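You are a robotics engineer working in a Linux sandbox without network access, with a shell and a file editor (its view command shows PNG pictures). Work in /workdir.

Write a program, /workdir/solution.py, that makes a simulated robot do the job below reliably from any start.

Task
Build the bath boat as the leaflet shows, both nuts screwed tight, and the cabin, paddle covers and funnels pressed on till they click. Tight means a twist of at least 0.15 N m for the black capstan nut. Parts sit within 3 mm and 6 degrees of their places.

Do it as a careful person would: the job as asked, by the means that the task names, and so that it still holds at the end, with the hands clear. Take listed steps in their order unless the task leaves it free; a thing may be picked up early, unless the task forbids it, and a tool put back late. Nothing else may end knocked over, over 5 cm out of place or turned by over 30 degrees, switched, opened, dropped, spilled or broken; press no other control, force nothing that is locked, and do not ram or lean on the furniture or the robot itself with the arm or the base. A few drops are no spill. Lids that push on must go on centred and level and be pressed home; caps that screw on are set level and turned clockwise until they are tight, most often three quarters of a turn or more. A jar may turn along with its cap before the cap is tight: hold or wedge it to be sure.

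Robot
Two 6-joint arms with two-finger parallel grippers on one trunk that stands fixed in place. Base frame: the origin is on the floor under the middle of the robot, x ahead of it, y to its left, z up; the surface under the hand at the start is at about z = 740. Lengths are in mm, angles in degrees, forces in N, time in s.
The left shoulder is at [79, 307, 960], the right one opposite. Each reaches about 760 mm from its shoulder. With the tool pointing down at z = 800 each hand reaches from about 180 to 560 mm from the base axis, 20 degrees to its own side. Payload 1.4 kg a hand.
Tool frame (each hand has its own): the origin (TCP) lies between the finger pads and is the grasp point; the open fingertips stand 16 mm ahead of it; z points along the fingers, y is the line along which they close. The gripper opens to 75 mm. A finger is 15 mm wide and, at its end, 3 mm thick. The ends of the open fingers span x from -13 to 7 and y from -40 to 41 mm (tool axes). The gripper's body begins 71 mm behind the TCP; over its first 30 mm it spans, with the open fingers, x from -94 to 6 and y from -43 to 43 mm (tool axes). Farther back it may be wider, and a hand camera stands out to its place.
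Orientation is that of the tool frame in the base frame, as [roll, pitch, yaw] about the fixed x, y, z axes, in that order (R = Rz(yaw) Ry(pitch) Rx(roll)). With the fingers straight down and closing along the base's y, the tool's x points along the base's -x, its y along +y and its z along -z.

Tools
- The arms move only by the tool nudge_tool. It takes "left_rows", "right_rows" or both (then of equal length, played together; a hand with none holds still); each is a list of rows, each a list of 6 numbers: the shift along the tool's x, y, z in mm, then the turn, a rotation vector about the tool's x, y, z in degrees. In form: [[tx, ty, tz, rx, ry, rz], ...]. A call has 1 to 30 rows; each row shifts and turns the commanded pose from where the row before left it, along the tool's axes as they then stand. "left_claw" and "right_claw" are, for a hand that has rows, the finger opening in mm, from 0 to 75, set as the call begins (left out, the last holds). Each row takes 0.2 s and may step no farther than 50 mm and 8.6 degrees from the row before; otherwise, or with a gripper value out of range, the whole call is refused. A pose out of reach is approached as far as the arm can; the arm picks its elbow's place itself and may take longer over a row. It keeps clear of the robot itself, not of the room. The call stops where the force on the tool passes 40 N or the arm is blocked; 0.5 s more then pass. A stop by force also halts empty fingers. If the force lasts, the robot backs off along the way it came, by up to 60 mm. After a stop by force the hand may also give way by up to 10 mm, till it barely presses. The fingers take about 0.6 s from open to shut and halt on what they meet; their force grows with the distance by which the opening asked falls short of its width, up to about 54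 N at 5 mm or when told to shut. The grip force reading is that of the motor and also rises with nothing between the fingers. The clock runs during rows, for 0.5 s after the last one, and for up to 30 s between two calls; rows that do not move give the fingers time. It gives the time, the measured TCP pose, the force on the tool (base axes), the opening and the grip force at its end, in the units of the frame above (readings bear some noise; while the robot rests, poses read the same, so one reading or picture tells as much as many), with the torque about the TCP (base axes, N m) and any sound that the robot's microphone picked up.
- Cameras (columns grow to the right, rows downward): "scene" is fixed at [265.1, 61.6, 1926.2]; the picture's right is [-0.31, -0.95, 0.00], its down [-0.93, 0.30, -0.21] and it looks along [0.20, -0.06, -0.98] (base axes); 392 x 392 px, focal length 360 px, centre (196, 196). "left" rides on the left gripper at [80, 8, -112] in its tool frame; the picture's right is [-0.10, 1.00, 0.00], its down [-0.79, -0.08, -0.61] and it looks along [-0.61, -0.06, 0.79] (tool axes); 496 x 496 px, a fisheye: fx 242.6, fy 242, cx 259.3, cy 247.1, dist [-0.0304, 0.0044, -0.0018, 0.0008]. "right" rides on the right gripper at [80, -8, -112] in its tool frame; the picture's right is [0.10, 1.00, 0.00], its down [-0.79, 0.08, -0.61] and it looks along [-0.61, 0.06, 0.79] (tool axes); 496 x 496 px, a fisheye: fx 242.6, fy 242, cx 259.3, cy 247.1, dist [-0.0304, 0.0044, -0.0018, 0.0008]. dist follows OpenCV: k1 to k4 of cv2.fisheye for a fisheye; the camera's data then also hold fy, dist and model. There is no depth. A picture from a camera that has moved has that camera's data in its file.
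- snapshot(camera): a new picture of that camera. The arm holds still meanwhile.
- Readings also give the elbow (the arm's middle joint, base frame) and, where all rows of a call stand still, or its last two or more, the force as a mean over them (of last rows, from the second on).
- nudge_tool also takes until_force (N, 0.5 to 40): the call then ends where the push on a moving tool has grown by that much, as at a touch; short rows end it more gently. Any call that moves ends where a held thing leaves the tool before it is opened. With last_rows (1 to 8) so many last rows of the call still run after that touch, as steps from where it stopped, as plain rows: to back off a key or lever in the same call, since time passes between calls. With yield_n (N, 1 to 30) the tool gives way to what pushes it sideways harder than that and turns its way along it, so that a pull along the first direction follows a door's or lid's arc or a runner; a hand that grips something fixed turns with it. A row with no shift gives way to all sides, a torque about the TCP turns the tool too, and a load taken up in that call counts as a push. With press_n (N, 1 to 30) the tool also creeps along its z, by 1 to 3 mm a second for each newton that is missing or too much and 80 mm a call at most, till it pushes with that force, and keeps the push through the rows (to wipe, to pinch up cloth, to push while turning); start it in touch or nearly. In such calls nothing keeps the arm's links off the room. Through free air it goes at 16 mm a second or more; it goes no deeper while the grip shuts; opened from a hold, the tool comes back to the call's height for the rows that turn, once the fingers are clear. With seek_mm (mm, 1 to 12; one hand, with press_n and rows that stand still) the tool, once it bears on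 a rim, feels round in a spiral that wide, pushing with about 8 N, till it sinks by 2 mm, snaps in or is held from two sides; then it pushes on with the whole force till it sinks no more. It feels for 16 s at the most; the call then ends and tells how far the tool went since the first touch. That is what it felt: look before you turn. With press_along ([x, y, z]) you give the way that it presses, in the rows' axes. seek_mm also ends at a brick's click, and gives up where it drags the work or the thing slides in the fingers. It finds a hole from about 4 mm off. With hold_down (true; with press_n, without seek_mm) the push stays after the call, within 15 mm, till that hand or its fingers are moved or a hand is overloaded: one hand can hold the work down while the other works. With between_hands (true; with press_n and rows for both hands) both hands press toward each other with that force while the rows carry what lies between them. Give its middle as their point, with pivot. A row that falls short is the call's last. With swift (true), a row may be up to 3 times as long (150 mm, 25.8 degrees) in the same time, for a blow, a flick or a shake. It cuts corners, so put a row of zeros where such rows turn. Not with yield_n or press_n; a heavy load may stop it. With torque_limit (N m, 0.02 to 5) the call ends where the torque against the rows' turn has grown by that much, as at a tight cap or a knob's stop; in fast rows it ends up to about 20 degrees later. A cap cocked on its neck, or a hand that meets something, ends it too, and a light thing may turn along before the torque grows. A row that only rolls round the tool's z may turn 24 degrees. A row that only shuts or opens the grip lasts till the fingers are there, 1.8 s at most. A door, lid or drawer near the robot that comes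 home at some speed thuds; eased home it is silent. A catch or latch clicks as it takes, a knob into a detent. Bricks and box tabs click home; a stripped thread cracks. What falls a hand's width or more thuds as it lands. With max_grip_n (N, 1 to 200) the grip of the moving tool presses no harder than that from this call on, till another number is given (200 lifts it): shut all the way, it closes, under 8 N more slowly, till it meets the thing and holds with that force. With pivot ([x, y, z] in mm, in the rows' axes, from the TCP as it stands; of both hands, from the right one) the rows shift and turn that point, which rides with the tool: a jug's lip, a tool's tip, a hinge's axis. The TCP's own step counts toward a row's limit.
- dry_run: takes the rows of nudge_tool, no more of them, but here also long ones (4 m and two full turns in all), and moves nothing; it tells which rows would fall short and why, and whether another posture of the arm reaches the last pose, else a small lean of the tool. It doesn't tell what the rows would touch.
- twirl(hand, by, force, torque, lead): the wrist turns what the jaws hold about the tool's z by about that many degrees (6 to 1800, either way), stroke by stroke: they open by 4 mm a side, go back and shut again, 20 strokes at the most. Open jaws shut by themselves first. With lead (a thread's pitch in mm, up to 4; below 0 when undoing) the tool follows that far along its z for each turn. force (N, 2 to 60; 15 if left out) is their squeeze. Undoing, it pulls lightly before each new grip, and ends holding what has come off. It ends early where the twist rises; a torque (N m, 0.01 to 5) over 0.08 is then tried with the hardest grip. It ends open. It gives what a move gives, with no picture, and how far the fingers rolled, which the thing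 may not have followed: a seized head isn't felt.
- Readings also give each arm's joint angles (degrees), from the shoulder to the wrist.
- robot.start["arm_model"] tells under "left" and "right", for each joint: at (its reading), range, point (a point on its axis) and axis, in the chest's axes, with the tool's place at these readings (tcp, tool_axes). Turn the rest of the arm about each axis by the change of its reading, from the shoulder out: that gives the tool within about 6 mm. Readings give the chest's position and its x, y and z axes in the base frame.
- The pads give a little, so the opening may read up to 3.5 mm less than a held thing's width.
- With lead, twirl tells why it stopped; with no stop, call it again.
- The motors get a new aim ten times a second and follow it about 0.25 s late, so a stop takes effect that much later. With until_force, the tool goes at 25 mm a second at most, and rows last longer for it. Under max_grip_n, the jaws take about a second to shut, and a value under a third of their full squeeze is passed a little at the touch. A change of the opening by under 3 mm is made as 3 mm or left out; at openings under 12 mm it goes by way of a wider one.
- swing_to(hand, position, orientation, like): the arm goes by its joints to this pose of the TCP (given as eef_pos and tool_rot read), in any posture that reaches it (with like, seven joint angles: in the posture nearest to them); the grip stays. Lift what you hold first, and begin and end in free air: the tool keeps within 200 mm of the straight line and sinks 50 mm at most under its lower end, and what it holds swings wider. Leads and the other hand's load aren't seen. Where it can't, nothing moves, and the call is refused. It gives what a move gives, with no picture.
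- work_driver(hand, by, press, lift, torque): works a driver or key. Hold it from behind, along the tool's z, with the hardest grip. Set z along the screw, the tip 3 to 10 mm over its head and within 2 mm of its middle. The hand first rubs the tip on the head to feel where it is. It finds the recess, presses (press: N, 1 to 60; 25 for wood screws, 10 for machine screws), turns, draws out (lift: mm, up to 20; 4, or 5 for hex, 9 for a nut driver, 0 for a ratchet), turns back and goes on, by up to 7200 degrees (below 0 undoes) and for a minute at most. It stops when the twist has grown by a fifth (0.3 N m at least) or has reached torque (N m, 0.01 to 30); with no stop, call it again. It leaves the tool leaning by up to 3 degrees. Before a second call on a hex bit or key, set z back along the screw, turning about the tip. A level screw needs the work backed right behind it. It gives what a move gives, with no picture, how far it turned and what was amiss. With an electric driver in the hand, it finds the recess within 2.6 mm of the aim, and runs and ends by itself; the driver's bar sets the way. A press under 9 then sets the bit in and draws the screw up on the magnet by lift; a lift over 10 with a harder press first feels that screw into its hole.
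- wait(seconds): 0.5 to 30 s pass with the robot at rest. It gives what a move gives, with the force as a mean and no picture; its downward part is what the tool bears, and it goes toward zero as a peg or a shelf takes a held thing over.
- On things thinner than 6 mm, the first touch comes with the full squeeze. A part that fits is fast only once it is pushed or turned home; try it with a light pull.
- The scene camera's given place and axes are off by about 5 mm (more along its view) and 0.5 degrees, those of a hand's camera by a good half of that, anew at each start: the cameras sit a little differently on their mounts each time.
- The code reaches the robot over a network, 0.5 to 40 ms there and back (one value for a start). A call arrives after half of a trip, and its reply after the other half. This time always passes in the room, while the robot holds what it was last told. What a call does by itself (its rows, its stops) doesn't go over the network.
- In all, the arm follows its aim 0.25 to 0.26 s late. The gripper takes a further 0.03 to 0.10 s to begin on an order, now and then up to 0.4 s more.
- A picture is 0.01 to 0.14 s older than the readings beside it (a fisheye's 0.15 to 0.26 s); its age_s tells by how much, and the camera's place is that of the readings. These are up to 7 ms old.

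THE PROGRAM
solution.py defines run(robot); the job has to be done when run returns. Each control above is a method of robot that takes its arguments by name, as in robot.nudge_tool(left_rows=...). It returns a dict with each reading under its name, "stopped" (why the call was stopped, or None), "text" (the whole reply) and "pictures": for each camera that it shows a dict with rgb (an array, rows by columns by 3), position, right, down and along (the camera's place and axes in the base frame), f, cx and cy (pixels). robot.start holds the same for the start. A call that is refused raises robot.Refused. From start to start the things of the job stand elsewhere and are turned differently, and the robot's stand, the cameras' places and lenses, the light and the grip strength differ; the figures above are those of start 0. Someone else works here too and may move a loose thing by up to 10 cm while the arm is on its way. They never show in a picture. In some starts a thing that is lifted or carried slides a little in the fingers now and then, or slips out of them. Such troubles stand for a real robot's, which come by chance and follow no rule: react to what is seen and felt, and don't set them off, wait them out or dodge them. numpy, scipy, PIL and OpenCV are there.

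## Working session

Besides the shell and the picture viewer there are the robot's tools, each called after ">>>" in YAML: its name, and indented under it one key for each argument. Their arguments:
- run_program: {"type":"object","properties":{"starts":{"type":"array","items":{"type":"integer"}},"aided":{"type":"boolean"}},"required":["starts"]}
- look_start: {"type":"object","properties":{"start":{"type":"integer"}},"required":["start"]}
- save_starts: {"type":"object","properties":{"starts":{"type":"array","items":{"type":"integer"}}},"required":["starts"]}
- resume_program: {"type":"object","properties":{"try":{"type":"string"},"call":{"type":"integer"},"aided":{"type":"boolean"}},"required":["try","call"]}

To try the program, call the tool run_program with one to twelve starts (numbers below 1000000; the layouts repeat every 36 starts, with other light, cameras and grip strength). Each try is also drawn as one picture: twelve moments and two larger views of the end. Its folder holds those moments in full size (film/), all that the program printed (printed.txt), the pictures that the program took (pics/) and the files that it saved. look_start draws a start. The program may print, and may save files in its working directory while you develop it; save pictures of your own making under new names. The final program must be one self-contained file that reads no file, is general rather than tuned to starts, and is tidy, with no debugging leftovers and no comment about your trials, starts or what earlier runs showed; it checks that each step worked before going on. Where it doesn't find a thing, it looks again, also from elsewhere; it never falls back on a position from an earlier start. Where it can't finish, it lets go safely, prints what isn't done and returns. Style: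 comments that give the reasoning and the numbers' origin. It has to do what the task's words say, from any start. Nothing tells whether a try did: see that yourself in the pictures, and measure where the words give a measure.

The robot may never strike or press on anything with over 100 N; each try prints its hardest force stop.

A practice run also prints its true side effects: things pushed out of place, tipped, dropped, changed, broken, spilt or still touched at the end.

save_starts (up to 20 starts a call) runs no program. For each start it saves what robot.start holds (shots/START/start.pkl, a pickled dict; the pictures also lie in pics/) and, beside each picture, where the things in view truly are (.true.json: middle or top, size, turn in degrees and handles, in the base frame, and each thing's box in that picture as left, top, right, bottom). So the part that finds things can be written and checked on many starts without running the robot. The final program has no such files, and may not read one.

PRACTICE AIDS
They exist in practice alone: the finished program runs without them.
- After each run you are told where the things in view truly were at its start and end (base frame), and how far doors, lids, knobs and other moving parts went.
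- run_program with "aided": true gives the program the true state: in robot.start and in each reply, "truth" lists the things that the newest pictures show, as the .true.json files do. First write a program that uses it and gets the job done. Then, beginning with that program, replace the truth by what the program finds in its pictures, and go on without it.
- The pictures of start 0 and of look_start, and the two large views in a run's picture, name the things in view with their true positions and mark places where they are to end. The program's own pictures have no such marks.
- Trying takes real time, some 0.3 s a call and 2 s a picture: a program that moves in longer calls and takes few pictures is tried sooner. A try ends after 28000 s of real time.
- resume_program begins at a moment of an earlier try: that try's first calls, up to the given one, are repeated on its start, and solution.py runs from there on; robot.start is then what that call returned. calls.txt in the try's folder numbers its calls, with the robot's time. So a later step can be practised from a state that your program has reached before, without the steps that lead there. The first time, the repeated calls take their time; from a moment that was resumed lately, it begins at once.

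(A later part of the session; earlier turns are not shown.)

```bash
cd /workdir && cat src/d_arm.py src/g_motion.py
```

```text
from a_geometry import *

# ----------------------------------------------------------------------- arm
# Link lengths and joint ranges are those of robot.start["arm_model"]. The joints are yaw, shoulder,
# elbow, wrist pitch, wrist yaw and roll, with the right arm's signs for both arms.

UPPER_ARM, FOREARM, CRANK, WRIST = 264.0, 252.2, 13.76, 74.0
WRIST_TO_TCP = np.array([44.0, 0.0, 166.0])
DOWN = np.diag([-1.0, 1.0, -1.0])
# Inside the ranges by some degrees; the elbow also keeps off straight, and off folding the hand onto the arm.
LOWEST, HIGHEST = np.array([-100, -40, 30, -85, 8, -115]), np.array([100, 112, 148, 85, 172, 115])
STIFFNESS = np.array([1.4, 1.4, 1.4, 0.175, 0.175, 0.175])   # N m per degree: the readings while pressing
DEAD_BAND = np.array([0.17, 0.75, 0.6, 0.65, 0.55, 0.35])   # degrees by which friction holds each joint back
RUN_UP = 0.7      # degrees of travel that take up a dead band even twice as wide
YAW_PLAY = 0.17   # degrees by which the arm trails its yaw motor, as the hand's camera shows


class Setback(Exception):
    """A step didn't come out as planned; the caller looks again and starts it anew."""


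class Arm:
    """One arm. Joint readings are called q; pose() and the moves use true poses, by way of the calibration."""

    def __init__(self, robot, side):
        self.robot, self.side, self.sign = robot, side, 1 if side == 'left' else -1
        model, chest = robot.start['arm_model'][side], np.array(robot.start['chest position'])
        self.shoulder = chest + [model['point'][0][0], model['point'][0][1], model['point'][1][2]]
        # Six joint offsets, then the sag of the links in degrees per 100 mm of lever; the World refines them.
        self.calibration = np.array([0, 0, 0, 0, 0, 0, 0.1, 0.3, 0.4, 0.8, 1.2])
        self.base = np.array([0, 0, 0, 0, -0.9, 0.0])   # the twist by which the whole arm stands off, at the shoulder
        self.parked = np.array([12.0 * self.sign, -8, 95, 80, 90, 0])
        self.wobble = np.zeros(6)   # what the calibration leaves unexplained at the present pose
        self.lag = np.array([[0.3, 0.7, 0.5, 0.55, 0.45, 0.3]] * 2)   # friction's dead band, backward and forward
        self.play, self.travelled = 0.0, 0.0
        self.clicks, self.clashes = 0, 0   # how often a click was heard, and how often the other arm was in the way
        self.held, self.pinch, self.span, self.planned = None, None, None, None
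        self.aimed, self.failed = None, []   # the pose at which it works now, and those at which that went wrong
        self.q = self.inverse(self.read_pose(robot.start))
        self.read(robot.start)
        self.command = self.q
        picture = robot.start['pictures'][side]
        axes = Rotation.from_matrix(np.c_[picture['right'], picture['down'], picture['along']]).as_matrix()
        self.mount = inv(self.read_pose(robot.start)) @ frame(axes, picture['position'])

    # ---- kinematics

    def chain(self, q):
        """The tool's pose, and a point on and the direction of each joint's axis."""
        Z, pitch = about(2, q[..., 0]), q[..., 1] + q[..., 2] + q[..., 3]
        points = [self.shoulder + 0 * Z[..., 0], self.shoulder + 20 * Z[..., 0]]
        for length, angle in ((UPPER_ARM, q[..., 1]), (FOREARM, q[..., 1] + q[..., 2] - CRANK), (WRIST, pitch)):
            points.append(points[-1] + length * (Z @ about(1, angle))[..., 2])
        wrist = Z @ about(1, pitch)
        R = wrist @ about(0, q[..., 4] - 90) @ about(2, q[..., 5])
        axes = [Z[..., 2], Z[..., 1], Z[..., 1], Z[..., 1], wrist[..., 0], R[..., 2]]
        return frame(R, points[-1] + R @ WRIST_TO_TCP), np.stack(points + points[-1:], -2), np.stack(axes, -2)

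    def forward(self, q):
        return self.chain(q)[0]

    def inverse(self, T):
        """Joints for a pose or a stack of poses. Out of reach, the elbow comes out straight."""
        R = T[..., :3, :3]
        W = T[..., :3, 3] - R @ WRIST_TO_TCP - self.shoulder
        yaw = np.arctan2(W[..., 1], W[..., 0]) / RAD
        R = about(2, -yaw) @ R
        pitch = np.arctan2(R[..., 0, 2], R[..., 2, 2]) % (2 * np.pi)
        out, up = np.hypot(W[..., 0], W[..., 1]) - 20 - WRIST * np.sin(pitch), W[..., 2] - WRIST * np.cos(pitch)
        bend = np.arccos(np.clip((out ** 2 + up ** 2 - UPPER_ARM ** 2 - FOREARM ** 2) / (2 * UPPER_ARM * FOREARM), -1, 1))
        shoulder = (np.arctan2(out, up) - np.arctan2(FOREARM * np.sin(bend), UPPER_ARM + FOREARM * np.cos(bend))) / RAD
        elbow = bend / RAD + CRANK
        return np.stack([yaw, shoulder, elbow, pitch / RAD - shoulder - elbow, 90 - np.arcsin(R[..., 1, 2].clip(-1, 1)) / RAD,
                         np.arctan2(R[..., 1, 0], R[..., 1, 1]) / RAD], -1)

    def jacobian(self, q, point=None):
        """The twist of the TCP (or of a point that rides with the tool) per degree of each joint."""
        T, points, axes = self.chain(q)
        return np.vstack([cross(axes, (T[:3, 3] if point is None else point) - points).T * RAD, axes.T])

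    def error_terms(self, q):
        """The matrix that turns the calibration into true minus read joint angles."""
        T, points, axes = self.chain(q)
        hand = T[..., :3, 3] - T[..., :3, :3] @ [44.0, 0, 120]
        moments = -cross(axes, hand[..., None, :] - points)[..., 2] / 100
        terms = np.zeros(q.shape + (11,))
        terms[..., :6] = np.eye(6)
        terms[..., 1, 7] = UPPER_ARM * np.sin(q[..., 1] * RAD) / 100
        for joint, column in ((1, 6), (2, 8), (3, 9), (4, 10)):
            terms[..., joint, column] = moments[..., joint]
        return terms

    def true_joints(self, q):
        return q + self.error_terms(q) @ self.calibration

    def footing(self):
        return twisted(shift(*self.shoulder), self.base) @ shift(*-self.shoulder)

    def pose_at(self, q):
        return self.footing() @ self.forward(self.true_joints(q))

    def joints_for(self, T):
        """The readings at which the tool truly is at T."""
        true = self.inverse(inv(self.footing()) @ T)
        q = true - self.error_terms(true) @ self.calibration
        return true - self.error_terms(q) @ self.calibration

    @staticmethod
    def margin(q):
        return np.minimum(q - LOWEST, HIGHEST - q).min(-1)

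    def pose(self):
        return twisted(self.pose_at(self.q + self.play * np.eye(6)[0]), self.wobble)

    # ---- calls

    def read_pose(self, reply):
        return frame(Rotation.from_euler('xyz', reply[self.side + '_tool_rot'], degrees=True).as_matrix(),
                     reply[self.side + '_eef_pos'])

    def listen(self, reply):
        self.clicks += any(word in str(reply.get('heard')) for word in ('snap', 'click'))

    def read(self, reply):
        q = self.inverse(self.read_pose(reply))
        self.play = np.clip(self.play - (q - self.q)[0], -YAW_PLAY, YAW_PLAY)
        self.travelled += np.abs(q - self.q).max()
        self.q, self.opening, self.reply = q, reply[self.side + '_grip_width'], reply
        self.listen(reply)
        self.force = np.array(reply.get(self.side + '_mean force', reply[self.side + '_force']))
        self.torque = reply[self.side + '_torque']

    def swing(self, q):
        """Go by the joints. This sets the commanded pose outright, so it also brings my copy of it in step."""
        T = self.forward(q)
        try:
            self.read(self.robot.swing_to(hand=self.side, position=T[:3, 3].tolist(),
                                          orientation=Rotation.from_matrix(T[:3, :3]).as_euler('xyz', degrees=True).tolist()))
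        except self.robot.Refused:
            return
        self.command = self.q if self.reply['stopped'] else q

    def follow(self, path, claw=None, speed=1.0, rest=2, **options):
        """Lead the command through a list of joint angles. Raises Setback if the robot cuts the call short.

        The arm trails by 0.25 s and a picture is as old again, so the last rows stand still.
        """
        steps = [self.command]
        for q in list(path) + list(path[-1:]) * rest:
            a, n = steps[-1], 1
            while True:
                part = a + (q - a) * np.linspace(0, 1, n + 1)[:, None]
                T = self.forward(part)
                far = np.linalg.norm(np.diff(T[:, :3, 3], axis=0), axis=1).max() / 48
                turned = np.arccos(np.clip(((T[1:, :3, :3] * T[:-1, :3, :3]).sum((1, 2)).min() - 1) / 2, -1, 1)) / RAD / 8.3
                if max(far, turned) <= speed:
                    break
                n = max(n + 1, int(n * max(far, turned) / speed))
            steps += list(part[1:])
        T = self.forward(np.array(steps))
        rows = [np.r_[D[:3, 3], rotvec(D)].tolist() for D in (inv(a) @ b for a, b in zip(T, T[1:]))]
        if claw is not None:
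            options[self.side + '_claw'] = float(np.clip(claw, 0, 75))
        for i in range(0, len(rows), 30):
            try:
                self.read(self.robot.nudge_tool(**{self.side + '_rows': rows[i:i + 30]}, **options))
            except self.robot.Refused as refusal:
                raise Setback(f'a move was refused ({refusal})')
            self.command = steps[min(i + 30, len(rows))]
            if self.reply['stopped']:
                self.command = self.q
                raise Setback(self.reply['stopped'])
            if 'as far as the arm can' in self.reply['text']:
                self.command, self.clashes = self.q, self.clashes + ('other arm' in self.reply['text'])
                self.swing(self.q)
                raise Setback('the arm fell short')
            if self.held and self.opening < 1.5:
                raise Setback(f'the {self.held.name} slipped out of the fingers')
        lead = self.command - self.q
        if np.abs(np.array(steps)[:, 0] - self.q[0]).max() > 2:   # after a long way the last direction decides
            self.play = -YAW_PLAY * np.clip(lead[0] / 0.15, -1, 1)

    def spring(self, q, force):
        """By how much the command must lead the joints for the fingertips to press straight down.

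        A command that merely went deeper would push sideways as well, since the wrist is the softest.
        """
        return self.jacobian(q, apply(self.forward(q), (0, 0, 16)))[2] / RAD * -force / 1000 / STIFFNESS

    def push(self, start, force):
        """Wind up to a force, from the command at which the tool touched."""
        self.follow(list(np.linspace(self.command, start + self.spring(self.q, force), 5)[1:]))

    def grip(self, opening, **options):
        self.follow([self.command], claw=opening, rest=1, **options)

    # ---- moves

    def aim(self, T):
        """Like joints_for, but allowing for the wobble and the yaw's play: for goals close by."""
        q = self.joints_for(twisted(T, -self.wobble))
        way = q[0] - self.q[0] - self.play
        q[0] -= self.play if abs(way) < 0.04 else -YAW_PLAY * np.sign(way)
        return q

    def step_to(self, T, point=None, slack=0.15, learn=True, **options):
        """One straight move. Each joint that has to move is led by its dead band; the others are left alone."""
        here = self.pose()
        twist = twist_to(here, T)
        n = int(max(np.linalg.norm(twist[:3]) / 12, np.linalg.norm(twist[3:]) / 4)) + 1
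        path = [self.aim(twisted(here, twist * (i + 1) / n)) for i in range(n)]
        if learn and self.margin(np.array(path)).min() < -3:
            raise Setback('out of reach')
        worth = np.maximum(np.linalg.norm(self.jacobian(self.q, point)[:3], axis=0), 1.5)   # mm per degree
        start, before, lead, commands = self.q, self.q, self.command - self.q, []
        for q in np.clip(path, LOWEST - 3, HIGHEST + 3):
            moves = np.abs(q - before) * worth > slack
            lead = np.where(moves, np.where(q > before, self.lag[1], -self.lag[0]), lead)
            before = np.where(moves, q, before)
            commands.append(before + lead)
        self.follow(commands, **options)
        if learn and self.force[2] < 3:   # unhindered, a joint that was told to move ends at the edge of its dead band
            for j in np.flatnonzero(before != start):
                way = int(lead[j] > 0)
                seen = (self.command - self.q)[j] * np.sign(lead[j])
                self.lag[way, j] = np.clip(0.25 * self.lag[way, j] + 0.75 * seen, 0.1, 1.5)

    def way_down(self, T, aside=(0, 0, 0)):
        """The way that each joint is to go in a stroke down onto T.

        Joints that have no part in the stroke are dragged all the same, so that they land alike each time.
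        It then begins some mm off the vertical: as near to aside as may be.
        """
        q, above = self.joints_for(np.array([T, raised(T, 6)]))
        ways = np.where(np.abs(q - above) > 0.1, np.sign(q - above), list(product((1, -1), repeat=6)))
        return ways[np.argmin(np.linalg.norm(RUN_UP * ways @ self.jacobian(q)[:2].T + aside[:2], axis=1))]

    def come_down(self, T, way, lead):
        """Rise, and come down onto T with every joint dragged along at the edge of its dead band.

        lead is by how much the command is expected to end ahead of the joints. Returns by how much it did.
        """
        q, above = (self.joints_for(twisted(raised(T, height), -self.wobble)) for height in (0, 6))
        q[0], above[0] = q[0] + YAW_PLAY * way[0], above[0] + YAW_PLAY * way[0]
        top = above + lead - way * (2 * DEAD_BAND + RUN_UP)
        self.follow([top] * 2 + list(np.linspace(top, above + lead, 4)[1:]) + list(np.linspace(above, q, 4)[1:] + lead))
        self.play = -YAW_PLAY * way[0]
        return self.command - self.q

    def go_on(self, drop, way):
        """Carry a stroke on downward. Joints that have no part in that get slack, so that they stay."""
        change = self.inverse(raised(self.forward(self.true_joints(self.q)), -drop)) - self.true_joints(self.q)
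        slack = np.where(np.abs(change) < 0.1, -way * DEAD_BAND, 0)
        self.follow(list(self.command + slack + np.outer([1 / 3, 2 / 3, 1], change)))

    def sweep(self, T, angle=0.0, force=0.0, **options):
        """Go straight to T, turning by an angle about the vertical on the way, and pressing down till the end."""
        start = self.pose()
        twist = twist_to(start, frame(rot(-angle * UP) @ T[:3, :3], T[:3, 3]))
        path = self.joints_for(np.array([
            twisted(twisted(start, k * twist - self.wobble), np.r_[0, 0, 0, k * angle * UP])
            for k in np.linspace(0, 1, int(max(abs(angle) / 7.5, np.linalg.norm(twist[:3]) / 6)) + 2)]))
        lead, commands = 0.0, [self.command] * (2 if 'claw' in options else 0)
        for before, q in zip(path, path[1:]):
            lead = np.where(np.abs(q - before) > 0.05, np.sign(q - before) * DEAD_BAND, lead)
            commands.append(q + lead + self.spring(q, force))
        self.follow(commands + [path[-1] + lead], rest=1, **options)

    def settle(self, T, tolerance=1.0, point=(0, 0, 10), turn_tolerance=1.0, tries=5):
        """Bring the tool to T, judged at a point given in the tool's frame, unless it comes to bear on something."""
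        goal = apply(T, point)
        for _ in range(tries):
            here = self.pose()
            miss = apply(here, point) - goal
            if (np.linalg.norm(miss * [1, 1, 0.6]) < tolerance
                    and np.linalg.norm(twist_to(here, T)[3:]) < turn_tolerance):
                return
            self.step_to(T, goal, slack=0.4 * tolerance)
            if self.force[2] > 8:
                return
from f_search import *

# -------------------------------------------------------------------- motion

SHELF = 145     # the hand keeps this far ahead, off the shelf under the robot's chest
CELL, CORNER, GRID = 2.0, np.array([100.0, -760.0]), (400, 760)   # the map of the table


def finger_points():
    """Points all over the shut fingers, closest together near their tips."""
    z = np.array([16, 13, 10, 6, 2, -3, -8, -14, -20, -27, -34, -41, -49, -57, -68.0])
    sections = np.array(FINGER)[::-1]
    front, thick = (np.interp(z, sections[:, 0], sections[:, k]) for k in (2, 3))
    back = np.interp(z, [-54, -11, 4, 16], [-94, -28.2, -17.1, -5.9])   # their backs flare out, unseen by the hand's camera
    return np.vstack([np.c_[back + a * (front - back), side * (0.01 + b * thick), z]
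                      for side in (1, -1) for a in (0, 0.33, 0.67, 1) for b in (0, 1)])


def body_points():
    """Points on the gripper's body and on its camera, which stands out by 15 mm beyond its lens."""
    def skin(low, high, step):
        grid = np.stack(np.meshgrid(*[np.linspace(a, b, int((b - a) / step) + 2) for a, b in zip(low, high)]), -1).reshape(-1, 3)
        return grid[((grid == low) | (grid == high)).any(1)]
    camera = apply(shift(80, 0, -112) @ turn(y=-37.7), skin((-17, -28, -25), (17, 28, 5), 20))
    return np.vstack([skin((-94, -46, -205), (8, 46, -71), 30), camera])


FINGER_POINTS, BODY_POINTS = finger_points(), body_points()


def fingers_at(T, opening):
    """The fingers' points for a stack of poses, with one opening or one for each."""
    spread = np.sign(FINGER_POINTS[:, 1:2]) * np.reshape(opening, (-1, 1, 1)) / 2
    return apply(T, FINGER_POINTS) + spread * T[:, None, :3, 1]


def cells(points):
    index = np.rint((points[..., :2] - CORNER) / CELL).astype(int)
    return np.clip(index[..., 0], 0, GRID[0] - 1), np.clip(index[..., 1], 0, GRID[1] - 1)


def grown(image, mm):
    size = 2 * int(mm / CELL) + 1
    return cv2.dilate(image, cv2.getStructuringElement(cv2.MORPH_ELLIPSE, (size, size)))


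def convex_region(points):
    mask = np.zeros(GRID, np.uint8)
    return cv2.fillConvexPoly(mask, cv2.convexHull(np.stack(cells(points)[::-1], -1).astype(np.int32)), 1)


def depth_in(mask):
    """How far each cell lies inside a region, in mm."""
    return CELL * cv2.distanceTransform(mask.astype(np.uint8), cv2.DIST_L2, 5)


class Relief:
    """The heights of these things over the table's map; endless outside the room."""

    def __init__(self, things, room):
        self.height = np.full(GRID, TABLE_Z, np.float32)
        for thing in things:
            i, j = cells(apply(thing.T, thing.shape.corners))
            i, j = np.mgrid[i.min():i.max() + 1, j.min():j.max() + 1].reshape(2, -1)
            eye, R = thing.middle() + 1e5 * UP, thing.T[:3, :3]
            rays = unit(np.c_[CORNER + CELL * np.c_[i, j], 0 * i + TABLE_Z] - eye)
            top = eye[2] + rays[:, 2] * thing.shape.cast(apply(inv(thing.T), eye), rays @ R, UP @ R)[0]
            self.height[i, j] = np.maximum(self.height[i, j], top)
        self.room, self.grown = room, {mm: grown(self.height, mm) for mm in (2, 6, 14)}

    def over(self, points, margin):
        """The least height of each set of points over whatever lies within the margin beside them."""
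        return (points[..., 2] - self.grown[margin][cells(points)]).min(-1)

    def admits(self, arm, T):
        """For a stack of poses: whether the gripper's body is clear of things, walls and the other hand."""
        points = apply(T, BODY_POINTS)
        inside = self.room[cells(points)] & (points[..., 0] > SHELF) & (arm.sign * points[..., 1] > -260)
        return inside.all(-1) & (self.over(points, 14) > 5)


def load_points(arm, T):
    """Points on the hand and on what it holds, for a stack of poses."""
    points = [apply(T, BODY_POINTS), fingers_at(T, arm.opening)]
    if arm.held:
        points.append(apply(T @ arm.held.T, np.vstack([arm.held.shape.skeleton, arm.held.shape.corners])))
    return np.concatenate(points, axis=1)


def arm_points(arm, T):
    """Fewer of those points, and some round the links from the elbow on, which are about 60 mm thick."""
    joints = arm.chain(arm.joints_for(T))[1]
    axis = np.concatenate([np.linspace(joints[:, 2], joints[:, 3], 7, axis=1), joints[:, 3:5].mean(1, keepdims=True)], axis=1)
    return np.concatenate([load_points(arm, T)[:, ::2]] + [axis + 30 * way for way in np.r_[np.eye(3), -np.eye(3)]], axis=1)


def way_to(arm, relief, goal):
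    """The joints' path to a pose: up as far as the things along the way call for, across by the joints, and down."""
    start, end = arm.q, arm.joints_for(goal)
    count = int(np.abs((end - start) * [1, 1, 1, 1, 1, 0.6]).max() / 3.5) + 2
    T = arm.pose_at(np.linspace(start, end, count))
    points = load_points(arm, T)
    lowest, lack = points[..., 2].min(1), 20 - relief.over(points, 14)
    lift = np.maximum((lowest + lack).max() - lowest, 0) * (lack.max() > 0)
    T[1:-1, 0, 3] += np.maximum(SHELF + 60 - points[1:-1, :, 0].min(1), 0)

    def upright(pose, height):
        return [raised(pose, h) for h in np.linspace(0, height, int(height / 20) + 2)]
    poses = np.array(upright(T[0], lift[0])[1:] + [raised(*pair) for pair in zip(T[1:-1], lift[1:-1])]
                     + upright(T[-1], lift[-1])[::-1])
    path, wanted = np.clip(arm.joints_for(poses), LOWEST, HIGHEST), load_points(arm, poses)[..., 2].min(1)
    for _ in range(12):   # where the joints don't get as high with that posture of the hand, the shoulder makes up for it
        path[:, 1] -= np.maximum(wanted - load_points(arm, arm.pose_at(path))[..., 2].min(1), 0) / 12
    return path


def travel(arm, relief, goal, claw=None):
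    arm.follow(way_to(arm, relief, goal), claw, speed=0.7 if arm.held else 1.0)


def viewpoints(arm, target, distance, count=800):
    """Tool poses from which the camera sees the target from that distance, just beyond the fingertips."""
    pitch, side, roll = np.random.default_rng(0).uniform((130, -30, -100), (200, 30, 100), (count, 3)).T
    R = about(2, heading(target - arm.shoulder) + 0 * roll) @ about(1, pitch) @ about(0, side) @ about(2, roll)
    T = frame(R, target - R @ apply(arm.mount, distance * unit([0, -0.4, 1])))
    return T[arm.margin(arm.joints_for(T)) > 4]


def vantage(world, relief, arm, base, poses):
    """A path for the idle arm to where its camera sees the part in this arm's hand go onto its base, or None.

    One camera can't tell depth to a millimetre, so the two lines of sight should cross at right angles.
    The idle arm keeps 62 mm from this one in all of its poses, of which the first is the one to be seen;
    more if the robot has found that too little.
    """
    watcher, thing = world.other(arm), arm.held
    apart = 62 + 20 * (arm.clashes + watcher.clashes)
    target = apply(poses[0] @ thing.T, thing.shape.middle)
    busy = cKDTree(arm_points(arm, np.array(poses)).reshape(-1, 3))

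    def clear(T):
        return np.isinf(busy.query(arm_points(watcher, T), distance_upper_bound=apart)[0]).all(1)
    q = np.random.default_rng(0).uniform(LOWEST + 3, HIGHEST - 3, (60000, 6))
    q[:, 0] = heading(target - watcher.shoulder) + 20 * watcher.sign + 0.4 * q[:, 0]
    T = watcher.pose_at(q[np.abs(q[:, 1:4].sum(1) - 150) < 55])
    camera = T @ watcher.mount
    sight = target - camera[:, :3, 3]
    crossing = np.linalg.norm(np.cross(unit(sight), unit(target - (poses[0] @ arm.mount)[:3, 3])), axis=1)
    merit = crossing * np.minimum(-unit(sight)[:, 2], 0.5) / np.maximum(np.linalg.norm(sight, axis=1), 170)
    merit *= ((unit(sight) * camera[:, :3, 2]).sum(1) > 0.78) & (T[:, 2, 3] > TABLE_Z + 40)
    k = np.argsort(-merit)[:min(1200, (merit > 0).sum())]
    k = k[relief.admits(watcher, T[k]) & (relief.over(fingers_at(T[k], 75), 14) > 25) & clear(T[k])
          & (apply(T[k], BODY_POINTS)[..., 0].min(1) > 190)]
    k = k[::1 + len(k) // 160][:80]
    scene = [(thing.shape, poses[0] @ thing.T), (base.shape, base.T)]
    scene += [(shape, poses[0]) for shape in (world.fingers_of(arm), HAND_BODY, HAND_CAMERA)]
    scene += [(other.shape, other.T) for other in world.things if other.T is not None and other not in (thing, base)
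              and np.linalg.norm(other.middle() - target) < other.shape.radius + 100]
    own = [(shape, inv(watcher.mount)) for shape in (world.fingers_of(watcher), HAND_BODY)]
    lens = world.lenses[watcher.side]
    notes = {}   # dbg
    for i in k:   # the length of outline that would show, of the part and of its base
        lens.T = camera[i]
        seen = [(shape, inv(lens.T) @ pose) for shape, pose in scene]
        lengths = [Edges(lens, *seen[n], own + seen[:n] + seen[n + 1:], 4).weight.sum() + 1 for n in (0, 1)]
        merit[i] *= min(lengths) / (min(lengths) + 100)
        notes[i] = np.round(lengths)   # dbg
    for i in k[np.argsort(-merit[k])][:30]:
        path = way_to(watcher, relief, T[i])
        if clear(watcher.pose_at(path)).all():
            print('   vantage', len(k), notes[i], crossing[i].round(2), int(np.linalg.norm(sight[i])), int(-sight[i, 2]))   # dbg
            return path
    print('   no vantage', len(k))   # dbg
    return None
```

```bash
cd /workdir && dev/lg 029_13 6 "see|fit|obs|hover|down|call" | cut -c1-170 | tail -50; cat dev/tail_steps.py; cat dev/sub.py
```

```text
 held: span 25.3 pinch [-2.9 -0.1 7.1] planned [0 0 8] turned [0.2 2.8 -0]
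 vantage 77 [82 153] 0.99 272 138
 aside [-0 0 0] [-1 1 1 -1 -1 1]
 there [0.1 0.4 8.5] [1 -0.6 -0] [-0.1 0.2 0.3]
 screw left 65 180 3.054576407102842 7.079925264093617
 stroke 180 [0.9 -0.2 1.5] [-0.18, 0.02, 0.05] 25.1 [-1.7 1.9 -3.1]
 stroke 179 [1.8 -1.1 1.8] [-0.16, 0.03, -0.02] 25.1 [0.1 1.3 -1.2]
 stroke 180 [1.5 -2.5 0.9] [0.18, 0.19, 0.06] 25.1 [-0.1 1.9 -1.9]
 stroke 180 [1 -0.9 0.4] [0.01, 0.12, 0.07] 25.1 [-0.2 0.9 -1.1]
 stroke 180 [1.1 0 2.3] [-0.08, 0.13, 0.03] 25.1 [0.2 1 -0.7]
 stroke 180 [1.2 -0.6 1.5] [0.03, 0.12, 0.03] 25.1 [-0 1 -1.6]
 stroke 180 [1.3 -2.2 2.7] [0.04, 0.17, 0.01] 25.1 [-0.2 0.1 -1.7]
 stroke 180 [1.3 -1.5 0.2] [-0.14, -0.04, 0.02] 25.1 [0.4 1.5 -0.8]
 stroke 179 [1.2 -0.4 1.6] [-0.23, -0.08, 0.04] 25.1 [0.8 1.7 -2.2]
 stroke 180 [0.2 -1.5 1.8] [-0.08, -0.05, 0.04] 25.1 [0.2 1.2 -2]
 stroke 180 [3.1 -2.7 2.4] [0.17, 0.22, 0.05] 25.1 [0.5 1.2 -0.3]
 stroke 179 [1.2 0.4 1.7] [-0.02, 0.09, 0.07] 25.1 [1.2 2.7 -2]
 #473 {'stopped': 'stopped in row 3 (left hand): the torque grew by the amount asked; the commanded pose is no
 tighten 3 0.15 0.15 [-1.3 0.1 15]
 tighten 6 0.28 0.28 [-1.9 -0.9 16.3]
 stroke 8 [-0.8 0.7 4.8] [0.03, -0.22, 0.07] 24.8 [1.9 -1.5 -1.1]
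 TRUE first nut [0.2 0.8 0] yaw 138.0 tilt 0 hull [409.0, 13.0, 770.0] -81.0
 cpu 9
exec(open('/workdir/dev/spy.py').read())
class TooLong(BaseException): pass
def _guard(*a,**k):
    if REC[0].n>1300 or len(FAILED)>1: raise TooLong()
_wrap(World,'look',_guard)
def attempt(job,s):
    if job.part[s.base] not in job.boat: print('  SKIPPED');return
    try: job.persist(job.mount,s);report(job,s)
    except Setback as e:
        print('  FAILED',s.part,e);FAILED.append(s.part)
        job.hands.regroup()
        for a in job.world.arms:
            if a.held: job.persist(job.fetch,a.held,None)
FAILED=[]
def steps_of(job):
    return [('survey',lambda:(job.survey(),job.take_stock())),('moor',lambda:job.persist(job.moor))]+[(s.part,lambda s=s:attempt(job,s)) for s in SLOTS]+[('end',lambda:job.persist(job.withdraw))]
def run(robot): drive(robot,steps_of,int(open('/workdir/dev/last').read()));print('failed',FAILED)
import glob
def _p(p): return glob.glob(f'/workdir/src/{p}*.py')[0] if '/' not in p else '/workdir/'+p
def sub(p,a,b):
    p=_p(p);s=open(p).read()
    assert s.count(a)==1,(p,s.count(a),a)
    open(p,'w').write(s.replace(a,b))
def between(p,a,b,new):
    p=_p(p);s=open(p).read();i=s.index(a);j=s.index(b,i) if b else len(s)
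    open(p,'w').write(s[:i]+new+s[j:])
```

```bash
cd /workdir && cat src/e_world.py
```

```text
from b_parts import *
from c_vision import *
from d_arm import *

# --------------------------------------------------------------------- world


class World:
    """A Kalman filter over the arms' calibration and the poses of all things.

    Every outline that is fitted in a picture refines the thing's pose and the arm's calibration
    together. The state is kept in the arms and things themselves; here lives its covariance.
    """

    WOBBLE = np.array([0.9, 0.9, 0.8, 0.2, 0.2, 0.2])        # what the arm model leaves over
    FIT_ERROR = np.array([0.15, 0.15, 0.4, 0.35, 0.35, 0.2])  # what blur and shading do to a fit, camera axes

    def __init__(self, robot, things):
        self.robot, self.things = robot, things
        self.arms = [Arm(robot, side) for side in ('left', 'right')]
        spread = []
        for arm in self.arms:   # per arm: calibration, base, camera mount, wobble
            arm.states = np.split(len(spread) + np.arange(29), [11, 17, 23])
            spread += [1.5, 1.5, 1.5, 2.5, 2.5, 3.5, 0.2, 0.3, 0.3, 0.4, 0.5, 6, 6, 1, 0.4, 0.4, 0,
                       2.5, 2.5, 2.5, 0.2, 0.2, 0.2, *self.WOBBLE]
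        for thing in things:
            thing.states = len(spread) + np.arange(6)
            spread += [0.0] * 6
        self.P = np.diag(np.square(spread))
        self.fingers, self.table = {}, {'left': TABLE_RGB, 'right': TABLE_RGB}
        self.lenses = {side: Picture(robot.start['pictures'][side]) for side in self.table}

    # ---- bookkeeping

    def place(self, thing, T, spread, holder=None, pivot=None):
        """Set a thing's pose afresh, with the spread of its twist."""
        thing.T, thing.holder = T, holder
        self.P[thing.states] = self.P[:, thing.states] = 0
        self.loosen(thing, spread, pivot)

    def spread(self, thing, spread, pivot=None):
        """The covariance of a twist about the pivot, or about the thing's middle."""
        G = np.zeros((len(self.P), 6))
        G[thing.states] = lever(thing.T[:3, 3] - (apply(thing.T, thing.shape.middle) if pivot is None else pivot)) * spread
        return G @ G.T

    def loosen(self, thing, spread, pivot=None):
        self.P += self.spread(thing, spread, pivot)

    def tie(self, thing, base, T, spread):
        """Set a thing's pose to one that shares the errors of the thing it sits on."""
        thing.T, thing.holder = T, None
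        G = lever(T[:3, 3] - base.T[:3, 3])
        self.P[thing.states] = G @ self.P[base.states]
        self.P[:, thing.states] = self.P[:, base.states] @ G.T
        self.loosen(thing, spread)

    def sliding(self, things, mm, degrees):
        """The covariance of these things having slid as one: on the table, or between the fingers."""
        first, G = things[0], np.zeros((len(self.P), 6))
        pivot = first.holder.pinch if first.holder else first.middle()
        spread = np.repeat([mm, degrees], 3) * ([1, 0.1, 1, 0.15, 1, 0.15] if first.holder else [1, 1, 0, 0, 0, 1])
        for thing in things:
            G[thing.states] = lever(thing.T[:3, 3] - pivot) * spread
        return G @ G.T

    def jostle(self, things, mm, degrees):
        self.P += self.sliding(things, mm, degrees)

    def correct(self, change):
        for arm in self.arms:
            calibration, base, mount, wobble = (change[states] for states in arm.states)
            arm.calibration, arm.base, arm.wobble = arm.calibration + calibration, arm.base + base, arm.wobble + wobble
            arm.mount = twisted(arm.mount, mount)
        for thing in self.things:
            if thing.T is not None:
                thing.T = twisted(thing.T, change[thing.states])

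    # ---- seeing

    def fingers_of(self, arm):
        opening = round(arm.opening)
        if opening not in self.fingers:
            self.fingers[opening] = hand_shapes(opening)
        return self.fingers[opening]

    def other(self, arm):
        return self.arms[arm is self.arms[0]]

    def look(self, arm):
        reply = self.robot.snapshot(camera=arm.side)
        arm.listen(reply)
        picture = Picture(reply['pictures'][arm.side], self.table[arm.side])
        self.table[arm.side] = picture.table
        picture.arm, picture.fingers, picture.q, picture.play = arm, self.fingers_of(arm), arm.q, arm.play
        self.renew_wobble(arm)
        picture.T = arm.pose() @ arm.mount
        return picture

    def renew_wobble(self, arm):
        """The wobble is forgotten over some five degrees of joint travel."""
        kept, states = min(np.exp(-arm.travelled / 5), 0.95), arm.states[3]
        arm.wobble, arm.travelled = arm.wobble * kept, 0.0
        self.P[states] *= kept
        self.P[:, states] *= kept
        self.P[states, states] += (1 - kept ** 2) * self.WOBBLE ** 2

    def review(self, pictures, things):
        """Go through earlier pictures again, as if the arms stood where they took them."""
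        now = [(arm.q, arm.play) for arm in self.arms]
        for picture in pictures:
            arm = picture.arm
            arm.q, arm.play, arm.travelled = picture.q, picture.play, np.inf
            self.renew_wobble(arm)
            picture.T = arm.pose() @ arm.mount
            for thing in things:
                self.observe(picture, thing)
        for arm, stand in zip(self.arms, now):
            (arm.q, arm.play), arm.travelled = stand, np.inf
            self.renew_wobble(arm)

    def bodies(self, picture, without=None):
        """All that may hide something in a picture, with poses in the camera's frame: its own hand comes first."""
        tool, base, other = inv(picture.arm.mount), inv(picture.T), self.other(picture.arm)
        return ([(picture.fingers, tool), (HAND_BODY, tool)]
                + list(zip((self.fingers_of(other), HAND_BODY, HAND_CAMERA), [base @ other.pose()] * 3))
                + [(thing.shape, base @ thing.pose()) for thing in self.things if thing.T is not None and thing is not without])

    def sway(self, arm, point):
        """How the tool's twist about a point, in base axes, changes with the state."""
        G = np.zeros((6, len(self.P)))
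        calibration, base, _, wobble = arm.states
        G[:, wobble], G[:, base] = lever(point - arm.pose()[:3, 3]), lever(point - arm.shoulder)
        G[:, calibration] = G[:, wobble] @ arm.jacobian(arm.true_joints(arm.q)) @ arm.error_terms(arm.q)
        return G

    def sensitivity(self, arm, thing, T):
        """How the pose T of a thing in the arm's camera changes with the state. No thing: the fingers."""
        H, camera = np.zeros((6, len(self.P))), arm.pose() @ arm.mount
        if thing is not None:
            place = apply(camera, T[:3, 3])
            H = (self.sway(thing.holder, place) if thing.holder else H) - self.sway(arm, place)
            H[:, thing.states] = both(thing.holder.pose()) if thing.holder else np.eye(6)
            H = both(inv(camera)) @ H
        H[:, arm.states[2]] = -both(inv(arm.mount)) @ lever(arm.mount[:3, :3] @ T[:3, 3])
        return H

    def doubt(self, picture, T):
        """The covariance of where a known pose T appears in the picture, as far as it is due to the arm."""
        probe = self.things[0]
        H = self.sensitivity(picture.arm, probe, inv(picture.T) @ T)
        H[:, probe.states] = 0
        return H @ self.P @ H.T + np.diag(self.FIT_ERROR ** 2)

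    def observe(self, picture, thing=None, enough=0.75, upsets=()):
        """Fit a thing (or the fingers) in the newest picture and learn from it. Returns the fit, if it is good.

        upsets are the covariances of ever greater mishaps; one is believed only if it makes for a clearly better fit.
        """
        arm = picture.arm
        if thing is None:
            shape, T, others = picture.fingers, inv(arm.mount), [(HAND_BODY, inv(arm.mount))]
        else:
            shape, T, others = thing.shape, inv(picture.T) @ thing.pose(), self.bodies(picture, thing)
        H, options = self.sensitivity(arm, thing, T), []
        # Polished steel's edges shift with what they mirror, so its size says little about its distance and tilt.
        error = self.FIT_ERROR * ([1, 1, 6, 6, 6, 1] if thing and STEEL in thing.colours else 1)
        for k, upset in enumerate((0, *upsets)):
            S = H @ (self.P + upset) @ H.T + np.diag(error ** 2)
            fit = search_pose(picture, shape, T, S, others)
            options.append((fit.merit - 0.12 * k, fit, S, self.P + upset))
            _, fit, S, P = max(options, key=lambda option: option[0])
            if fit.merit > (0.75 if k else 1.05) or fit.length < 60:   # a scrap of outline can't prove a mishap
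                break
        self.last = fit   # dbg
        if fit.merit < enough:
            return None
        prior = np.linalg.inv(S)
        gain = P @ H.T @ prior
        self.correct(gain @ twist_to(T, fit.T))
        P = P - gain @ (S - np.linalg.inv(prior + fit.information)) @ gain.T
        self.P = (P + P.T) / 2
        picture.T = arm.pose() @ arm.mount
        return fit
```

```bash
cd /workdir && dev/lg 029_13 7 "see|fit|obs|hover|down|call" | cut -c1-170 | tail -32; for r in 028 029; do for d in runs/${r}_start*; do echo -n "$d: "; grep -E "TRUE (deck|first nut|second nut|mast)" $d/log.txt | sed -E 's/.*hull //' | tr '\n' ' '; echo; done; done
```

```text
 held: span 26.4 pinch [-1.6 -0.5 8.8] planned [-0 0 8] turned [-0.4 2 -0.1]
 vantage 9 [50 132] 0.89 322 147
 aside [-0 0 0] [-1 1 1 -1 -1 1]
 home [0.2 0.8 7.5] [0.4 -0.3 0.7]
 there [-0 0.9 6.7] [0.6 -0.6 -0] [0.4 -0.3 0.7]
 screw right 135 180 3.0456813562293075 6.418680168790161
 stroke 179 [0.1 1 -0.1] [0.07, 0.04, 0.02] 25.1 [-3.5 3.4 0]
 stroke 179 [2.3 1.1 1.4] [-0.01, 0.1, 0.06] 24.9 [1.4 5.5 -0]
 stroke 180 [1.1 1.3 -1.9] [0.07, 0.07, 0.04] 25.1 [4.1 2 -0.6]
 stroke 180 [3.1 0.1 1.4] [0.06, 0.14, 0.04] 25.1 [0.4 1 -2.1]
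 stroke 179 [1.3 1.2 3.4] [-0.09, 0.05, 0.05] 24.9 [0.8 5 -0.3]
 stroke 179 [-0.1 1 -0.2] [0.04, 0.05, 0.03] 24.9 [1.6 4.8 -0.1]
 stroke 179 [1.5 2.2 1.3] [-0.11, 0.22, 0.02] 24.9 [-0.8 5.8 0.4]
 stroke 180 [1.6 1.4 0.9] [-0.03, 0.16, 0.07] 25.1 [2.2 2.7 -1.1]
 stroke 179 [0.9 1.7 0.9] [-0.04, 0.18, 0.02] 24.9 [1.1 7.5 -0.2]
 stroke 179 [0.8 0.9 1.5] [0.01, 0.12, 0.03] 25.1 [3.7 8 1.4]
 stroke 179 [1.4 1.4 1] [0.05, 0.14, 0.05] 25.1 [0.4 7.3 -0.6]
 stroke 179 [0.7 0.8 1.4] [-0.07, 0.25, 0.02] 25.1 [-0.6 4.4 -0.8]
 #644 {'stopped': 'stopped in row 12 (right hand): the torque grew by the amount asked; the commanded pose is 
 tighten 3 0.22 0.22 [1.2 0.1 17.2]
 tighten 6 0.33 0.33 [0.5 -0.9 16.8]
 stroke 75 [-4.7 -2.1 0.9] [0.12, -0.16, 0.05] 24.9 [13.2 4.3 -0.7]
 TRUE second nut [0.2 0.6 0] yaw 150.0 tilt 0 hull [551.0, 0.0, 770.0] -134.0
 cpu 12
runs/028_start1: [389.0, 0.0, 770.0] -104.0 [396.0, -1.0, 770.0] -104.0 [395.0, -2.0, 770.0] -104.0 [396.0, -1.0, 770.0] -104.0 
runs/028_start10: [382.0, 13.0, 770.0] -100.0 [383.0, 14.0, 770.0] -101.0 [389.0, 26.0, 770.0] -100.0 [390.0, 26.0, 770.0] -100.0 
runs/028_start2: [394.0, -1.0, 770.0] 92.0 [397.0, 5.0, 770.0] 95.0 [413.0, 2.0, 770.0] 93.0 [412.0, 2.0, 770.0] 95.0 
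runs/028_start3: [402.0, 12.0, 770.0] 90.0 [404.0, 16.0, 770.0] 93.0 [408.0, 18.0, 770.0] 94.0 [415.0, 21.0, 770.0] 94.0 
runs/028_start4: [388.0, -5.0, 770.0] 84.0 [385.0, -5.0, 770.0] 85.0 [400.0, -10.0, 770.0] 85.0 [403.0, -10.0, 770.0] 85.0 
runs/028_start6: [383.0, 18.0, 770.0] -84.0 [387.0, 23.0, 770.0] -85.0 [391.0, 32.0, 770.0] -83.0 [399.0, 26.0, 770.0] -84.0 
runs/028_start7: [405.0, -10.0, 770.0] -85.0 [409.0, -14.0, 770.0] -86.0 [416.0, -7.0, 770.0] -85.0 [414.0, 5.0, 770.0] -84.0 
runs/028_start8: [401.0, 0.0, 770.0] -84.0 [407.0, -2.0, 770.0] -85.0 [362.0, -21.0, 770.0] -51.0 
runs/029_start11: [393.0, 0.0, 770.0] 86.0 [392.0, 5.0, 770.0] 86.0 [403.0, 3.0, 770.0] 84.0 [406.0, 9.0, 770.0] 85.0 
runs/029_start12: [401.0, 6.0, 770.0] -84.0 [401.0, 8.0, 770.0] -82.0 [440.0, 35.0, 770.0] -83.0 [441.0, 35.0, 770.0] -82.0 
runs/029_start13: [401.0, 15.0, 770.0] -84.0 [409.0, 13.0, 770.0] -81.0 [551.0, 0.0, 770.0] -134.0 
runs/029_start14: [386.0, -14.0, 770.0] -97.0 [389.0, -12.0, 770.0] -94.0 [386.0, -4.0, 770.0] -87.0 [392.0, -9.0, 770.0] -90.0 
runs/029_start15: [383.0, -20.0, 770.0] -109.0 [389.0, -22.0, 770.0] -112.0 [439.0, 13.0, 770.0] -94.0 [440.0, 12.0, 770.0] -93.0 
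runs/029_start4: [392.0, -6.0, 770.0] 84.0 [385.0, -9.0, 770.0] 84.0 [387.0, -7.0, 770.0] 85.0 [385.0, -9.0, 770.0] 84.0 
runs/029_start8: [385.0, 18.0, 770.0] -84.0 [390.0, 18.0, 770.0] -83.0 [403.0, 29.0, 770.0] -77.0 
runs/029_start9: [393.0, 5.0, 770.0] -101.0 [396.0, 6.0, 770.0] -99.0 [397.0, 12.0, 770.0] -101.0 [403.0, 5.0, 770.0] -102.0 
```

```bash
cd /workdir && grep -E "^ +screw" runs/029_start*/log.txt | awk '{print $1,$3,$4,$5,substr($7,1,4)}' | sed 's/runs.029_//;s/.log.txt//' | tr '\n' ';'; for d in runs/029_start*; do echo $d; awk '/^==/{st=$2} /SETBACK/{print st": "$0}' $d/log.txt | uniq -c | cut -c1-130| head -8; done
```

```text
start11: right 135 180 6.55;start11: left 70 180 7.00;start12: left 65 180 6.76;start12: right 135 180 6.76;start13: left 65 180 7.07;start13: right 135 180 6.41;start14: left 65 180 7.06;start14: right 90 135 7.19;start15: left 60 180 6.44;start15: right 130 180 7.5;start4: right 135 180 6.87;start4: left 65 180 7.02;start8: left 65 180 6.63;start8: right 125 180 0.0;start8: right 125 180 3.66;start9: left 65 180 6.73;start9: right 135 180 6.64;runs/029_start11
runs/029_start12
      1 4:   SETBACK the ballast bar does not sit right
      1 4:   SETBACK the fingers missed the ballast bar
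      1 8:   SETBACK the fingers missed the cabin
runs/029_start13
      1 4:   SETBACK the ballast bar does not go on
      1 8:   SETBACK the boat is not where it was
      1 10:   SETBACK the red cover is nowhere to be seen
      1 10:   SETBACK the red cover gets no nearer to its place
      2 10:   SETBACK the red cover is nowhere to be seen
      1 10:   SETBACK the red cover gets no nearer to its place
runs/029_start14
      1 7:   SETBACK the second nut does not go on
      1 9:   SETBACK the fingers missed the green cover
      1 9:   SETBACK the green cover is not where it was
runs/029_start15
      2 13:   SETBACK the second funnel does not click
      1 15:   SETBACK the life ring does not go on
runs/029_start4
runs/029_start8
      1 7:   SETBACK the fingers missed the second nut
     10 8:   SETBACK the cabin is nowhere to be seen
      1 10:   SETBACK stopped in row 6 (left hand): the held thing left the tool; the commanded pose is now the measured one
     10 16:   SETBACK the mast is nowhere to be seen
runs/029_start9
      2 2:   SETBACK the fingers missed the rudder
      2 15:   SETBACK the life ring does not go on
```

```bash
cd /workdir && dev/lg 029_8 7 "hover|down|call" | cut -c1-190 | tail -62 | head -36
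```

```text
 #379 see l nut 0.97/146
 #381 see l nut 0.88/178
 #387 see l nut 0.94/155
 held: span 26.7 pinch [-0.8 -0.2 9.4] planned [0 -0 8] turned [-0.5 0.1 -0.4]
 vantage 30 [50 106] 0.69 239 169
 #392 see l nut 0.94/149 deck 1.25/696 hull! 0.00/0
 #393 see r deck 1.03/460 hull 1.16/126 nut 1.19/63
 aside [-0 0 0] [-1 1 1 -1 -1 1]
 #395 see l nut 0.88/149 deck 1.21/784 hull! 0.00/0
 #396 see r deck 1.16/406 hull 1.18/102 nut 1.08/49
 #398 see l nut 1.00/148 deck 1.24/762 hull! 0.00/0
 #399 see r deck 1.21/421 hull 1.13/97 nut 1.02/52
 #401 see l nut 0.98/148 deck 1.24/768 hull! 0.00/0
 #402 see r deck 1.20/429 hull 1.17/98 nut 1.05/50
 #404 see l nut 1.01/148 deck 1.25/770 hull! 0.00/0
 #405 see r deck 1.18/434 hull 1.16/98 nut 1.13/49
 #407 see l nut 0.87/137 deck 1.23/795 hull! 0.00/0
 #408 see r deck 1.11/419 hull 1.18/92 nut 1.08/42
 there [0.5 -0.4 8.3] [-0.2 -0.8 0.1] [-0.4 0.5 0.6]
 #412 see r deck 1.22/495 hull 1.14/93 nut 0.89/108
 #413 see l deck 1.29/675 hull! 0.00/0 nut 1.25/96
 misfit 2 [-0.4 -1.1 -4.8 -2.1 -4.3 0]
 screw right 125 180 3.0808601134052362 0.0
 #418 see r deck 1.16/336 hull! 0.00/0
 SETBACK the fingers missed the second nut
 #428 see r deck 1.05/480 hull! 0.00/0 nut 1.16/135
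 #430 see r deck 1.23/573 hull! 0.00/0 nut 0.87/135
 misfit 2 [-0.4 0 3.7 -3.6 -4.7 -0.1]
 screw right 125 180 3.2862160179534263 3.6621450540055775
 #432 see r deck 1.11/557 hull! 0.00/0
 stroke 180 [2.3 1.2 -1.6] [-0.06, 0.05, 0.05] 26.2 [-0.5 -0.7 -4]
 #440 see r deck 0.94/451 hull! 0.00/0
 stroke 179 [0.2 0.4 1.7] [-0.04, -0.15, 0.02] 26.0 [-2.2 1.1 -3.2]
 #446 see r deck 1.09/342 hull! 0.00/0
 stroke 180 [0.5 -0.4 1.2] [0.0, -0.12, 0.02] 26.0 [-0.2 1.1 -0.9]
 #452 see r deck 1.05/469 hull! 0.00/0
```

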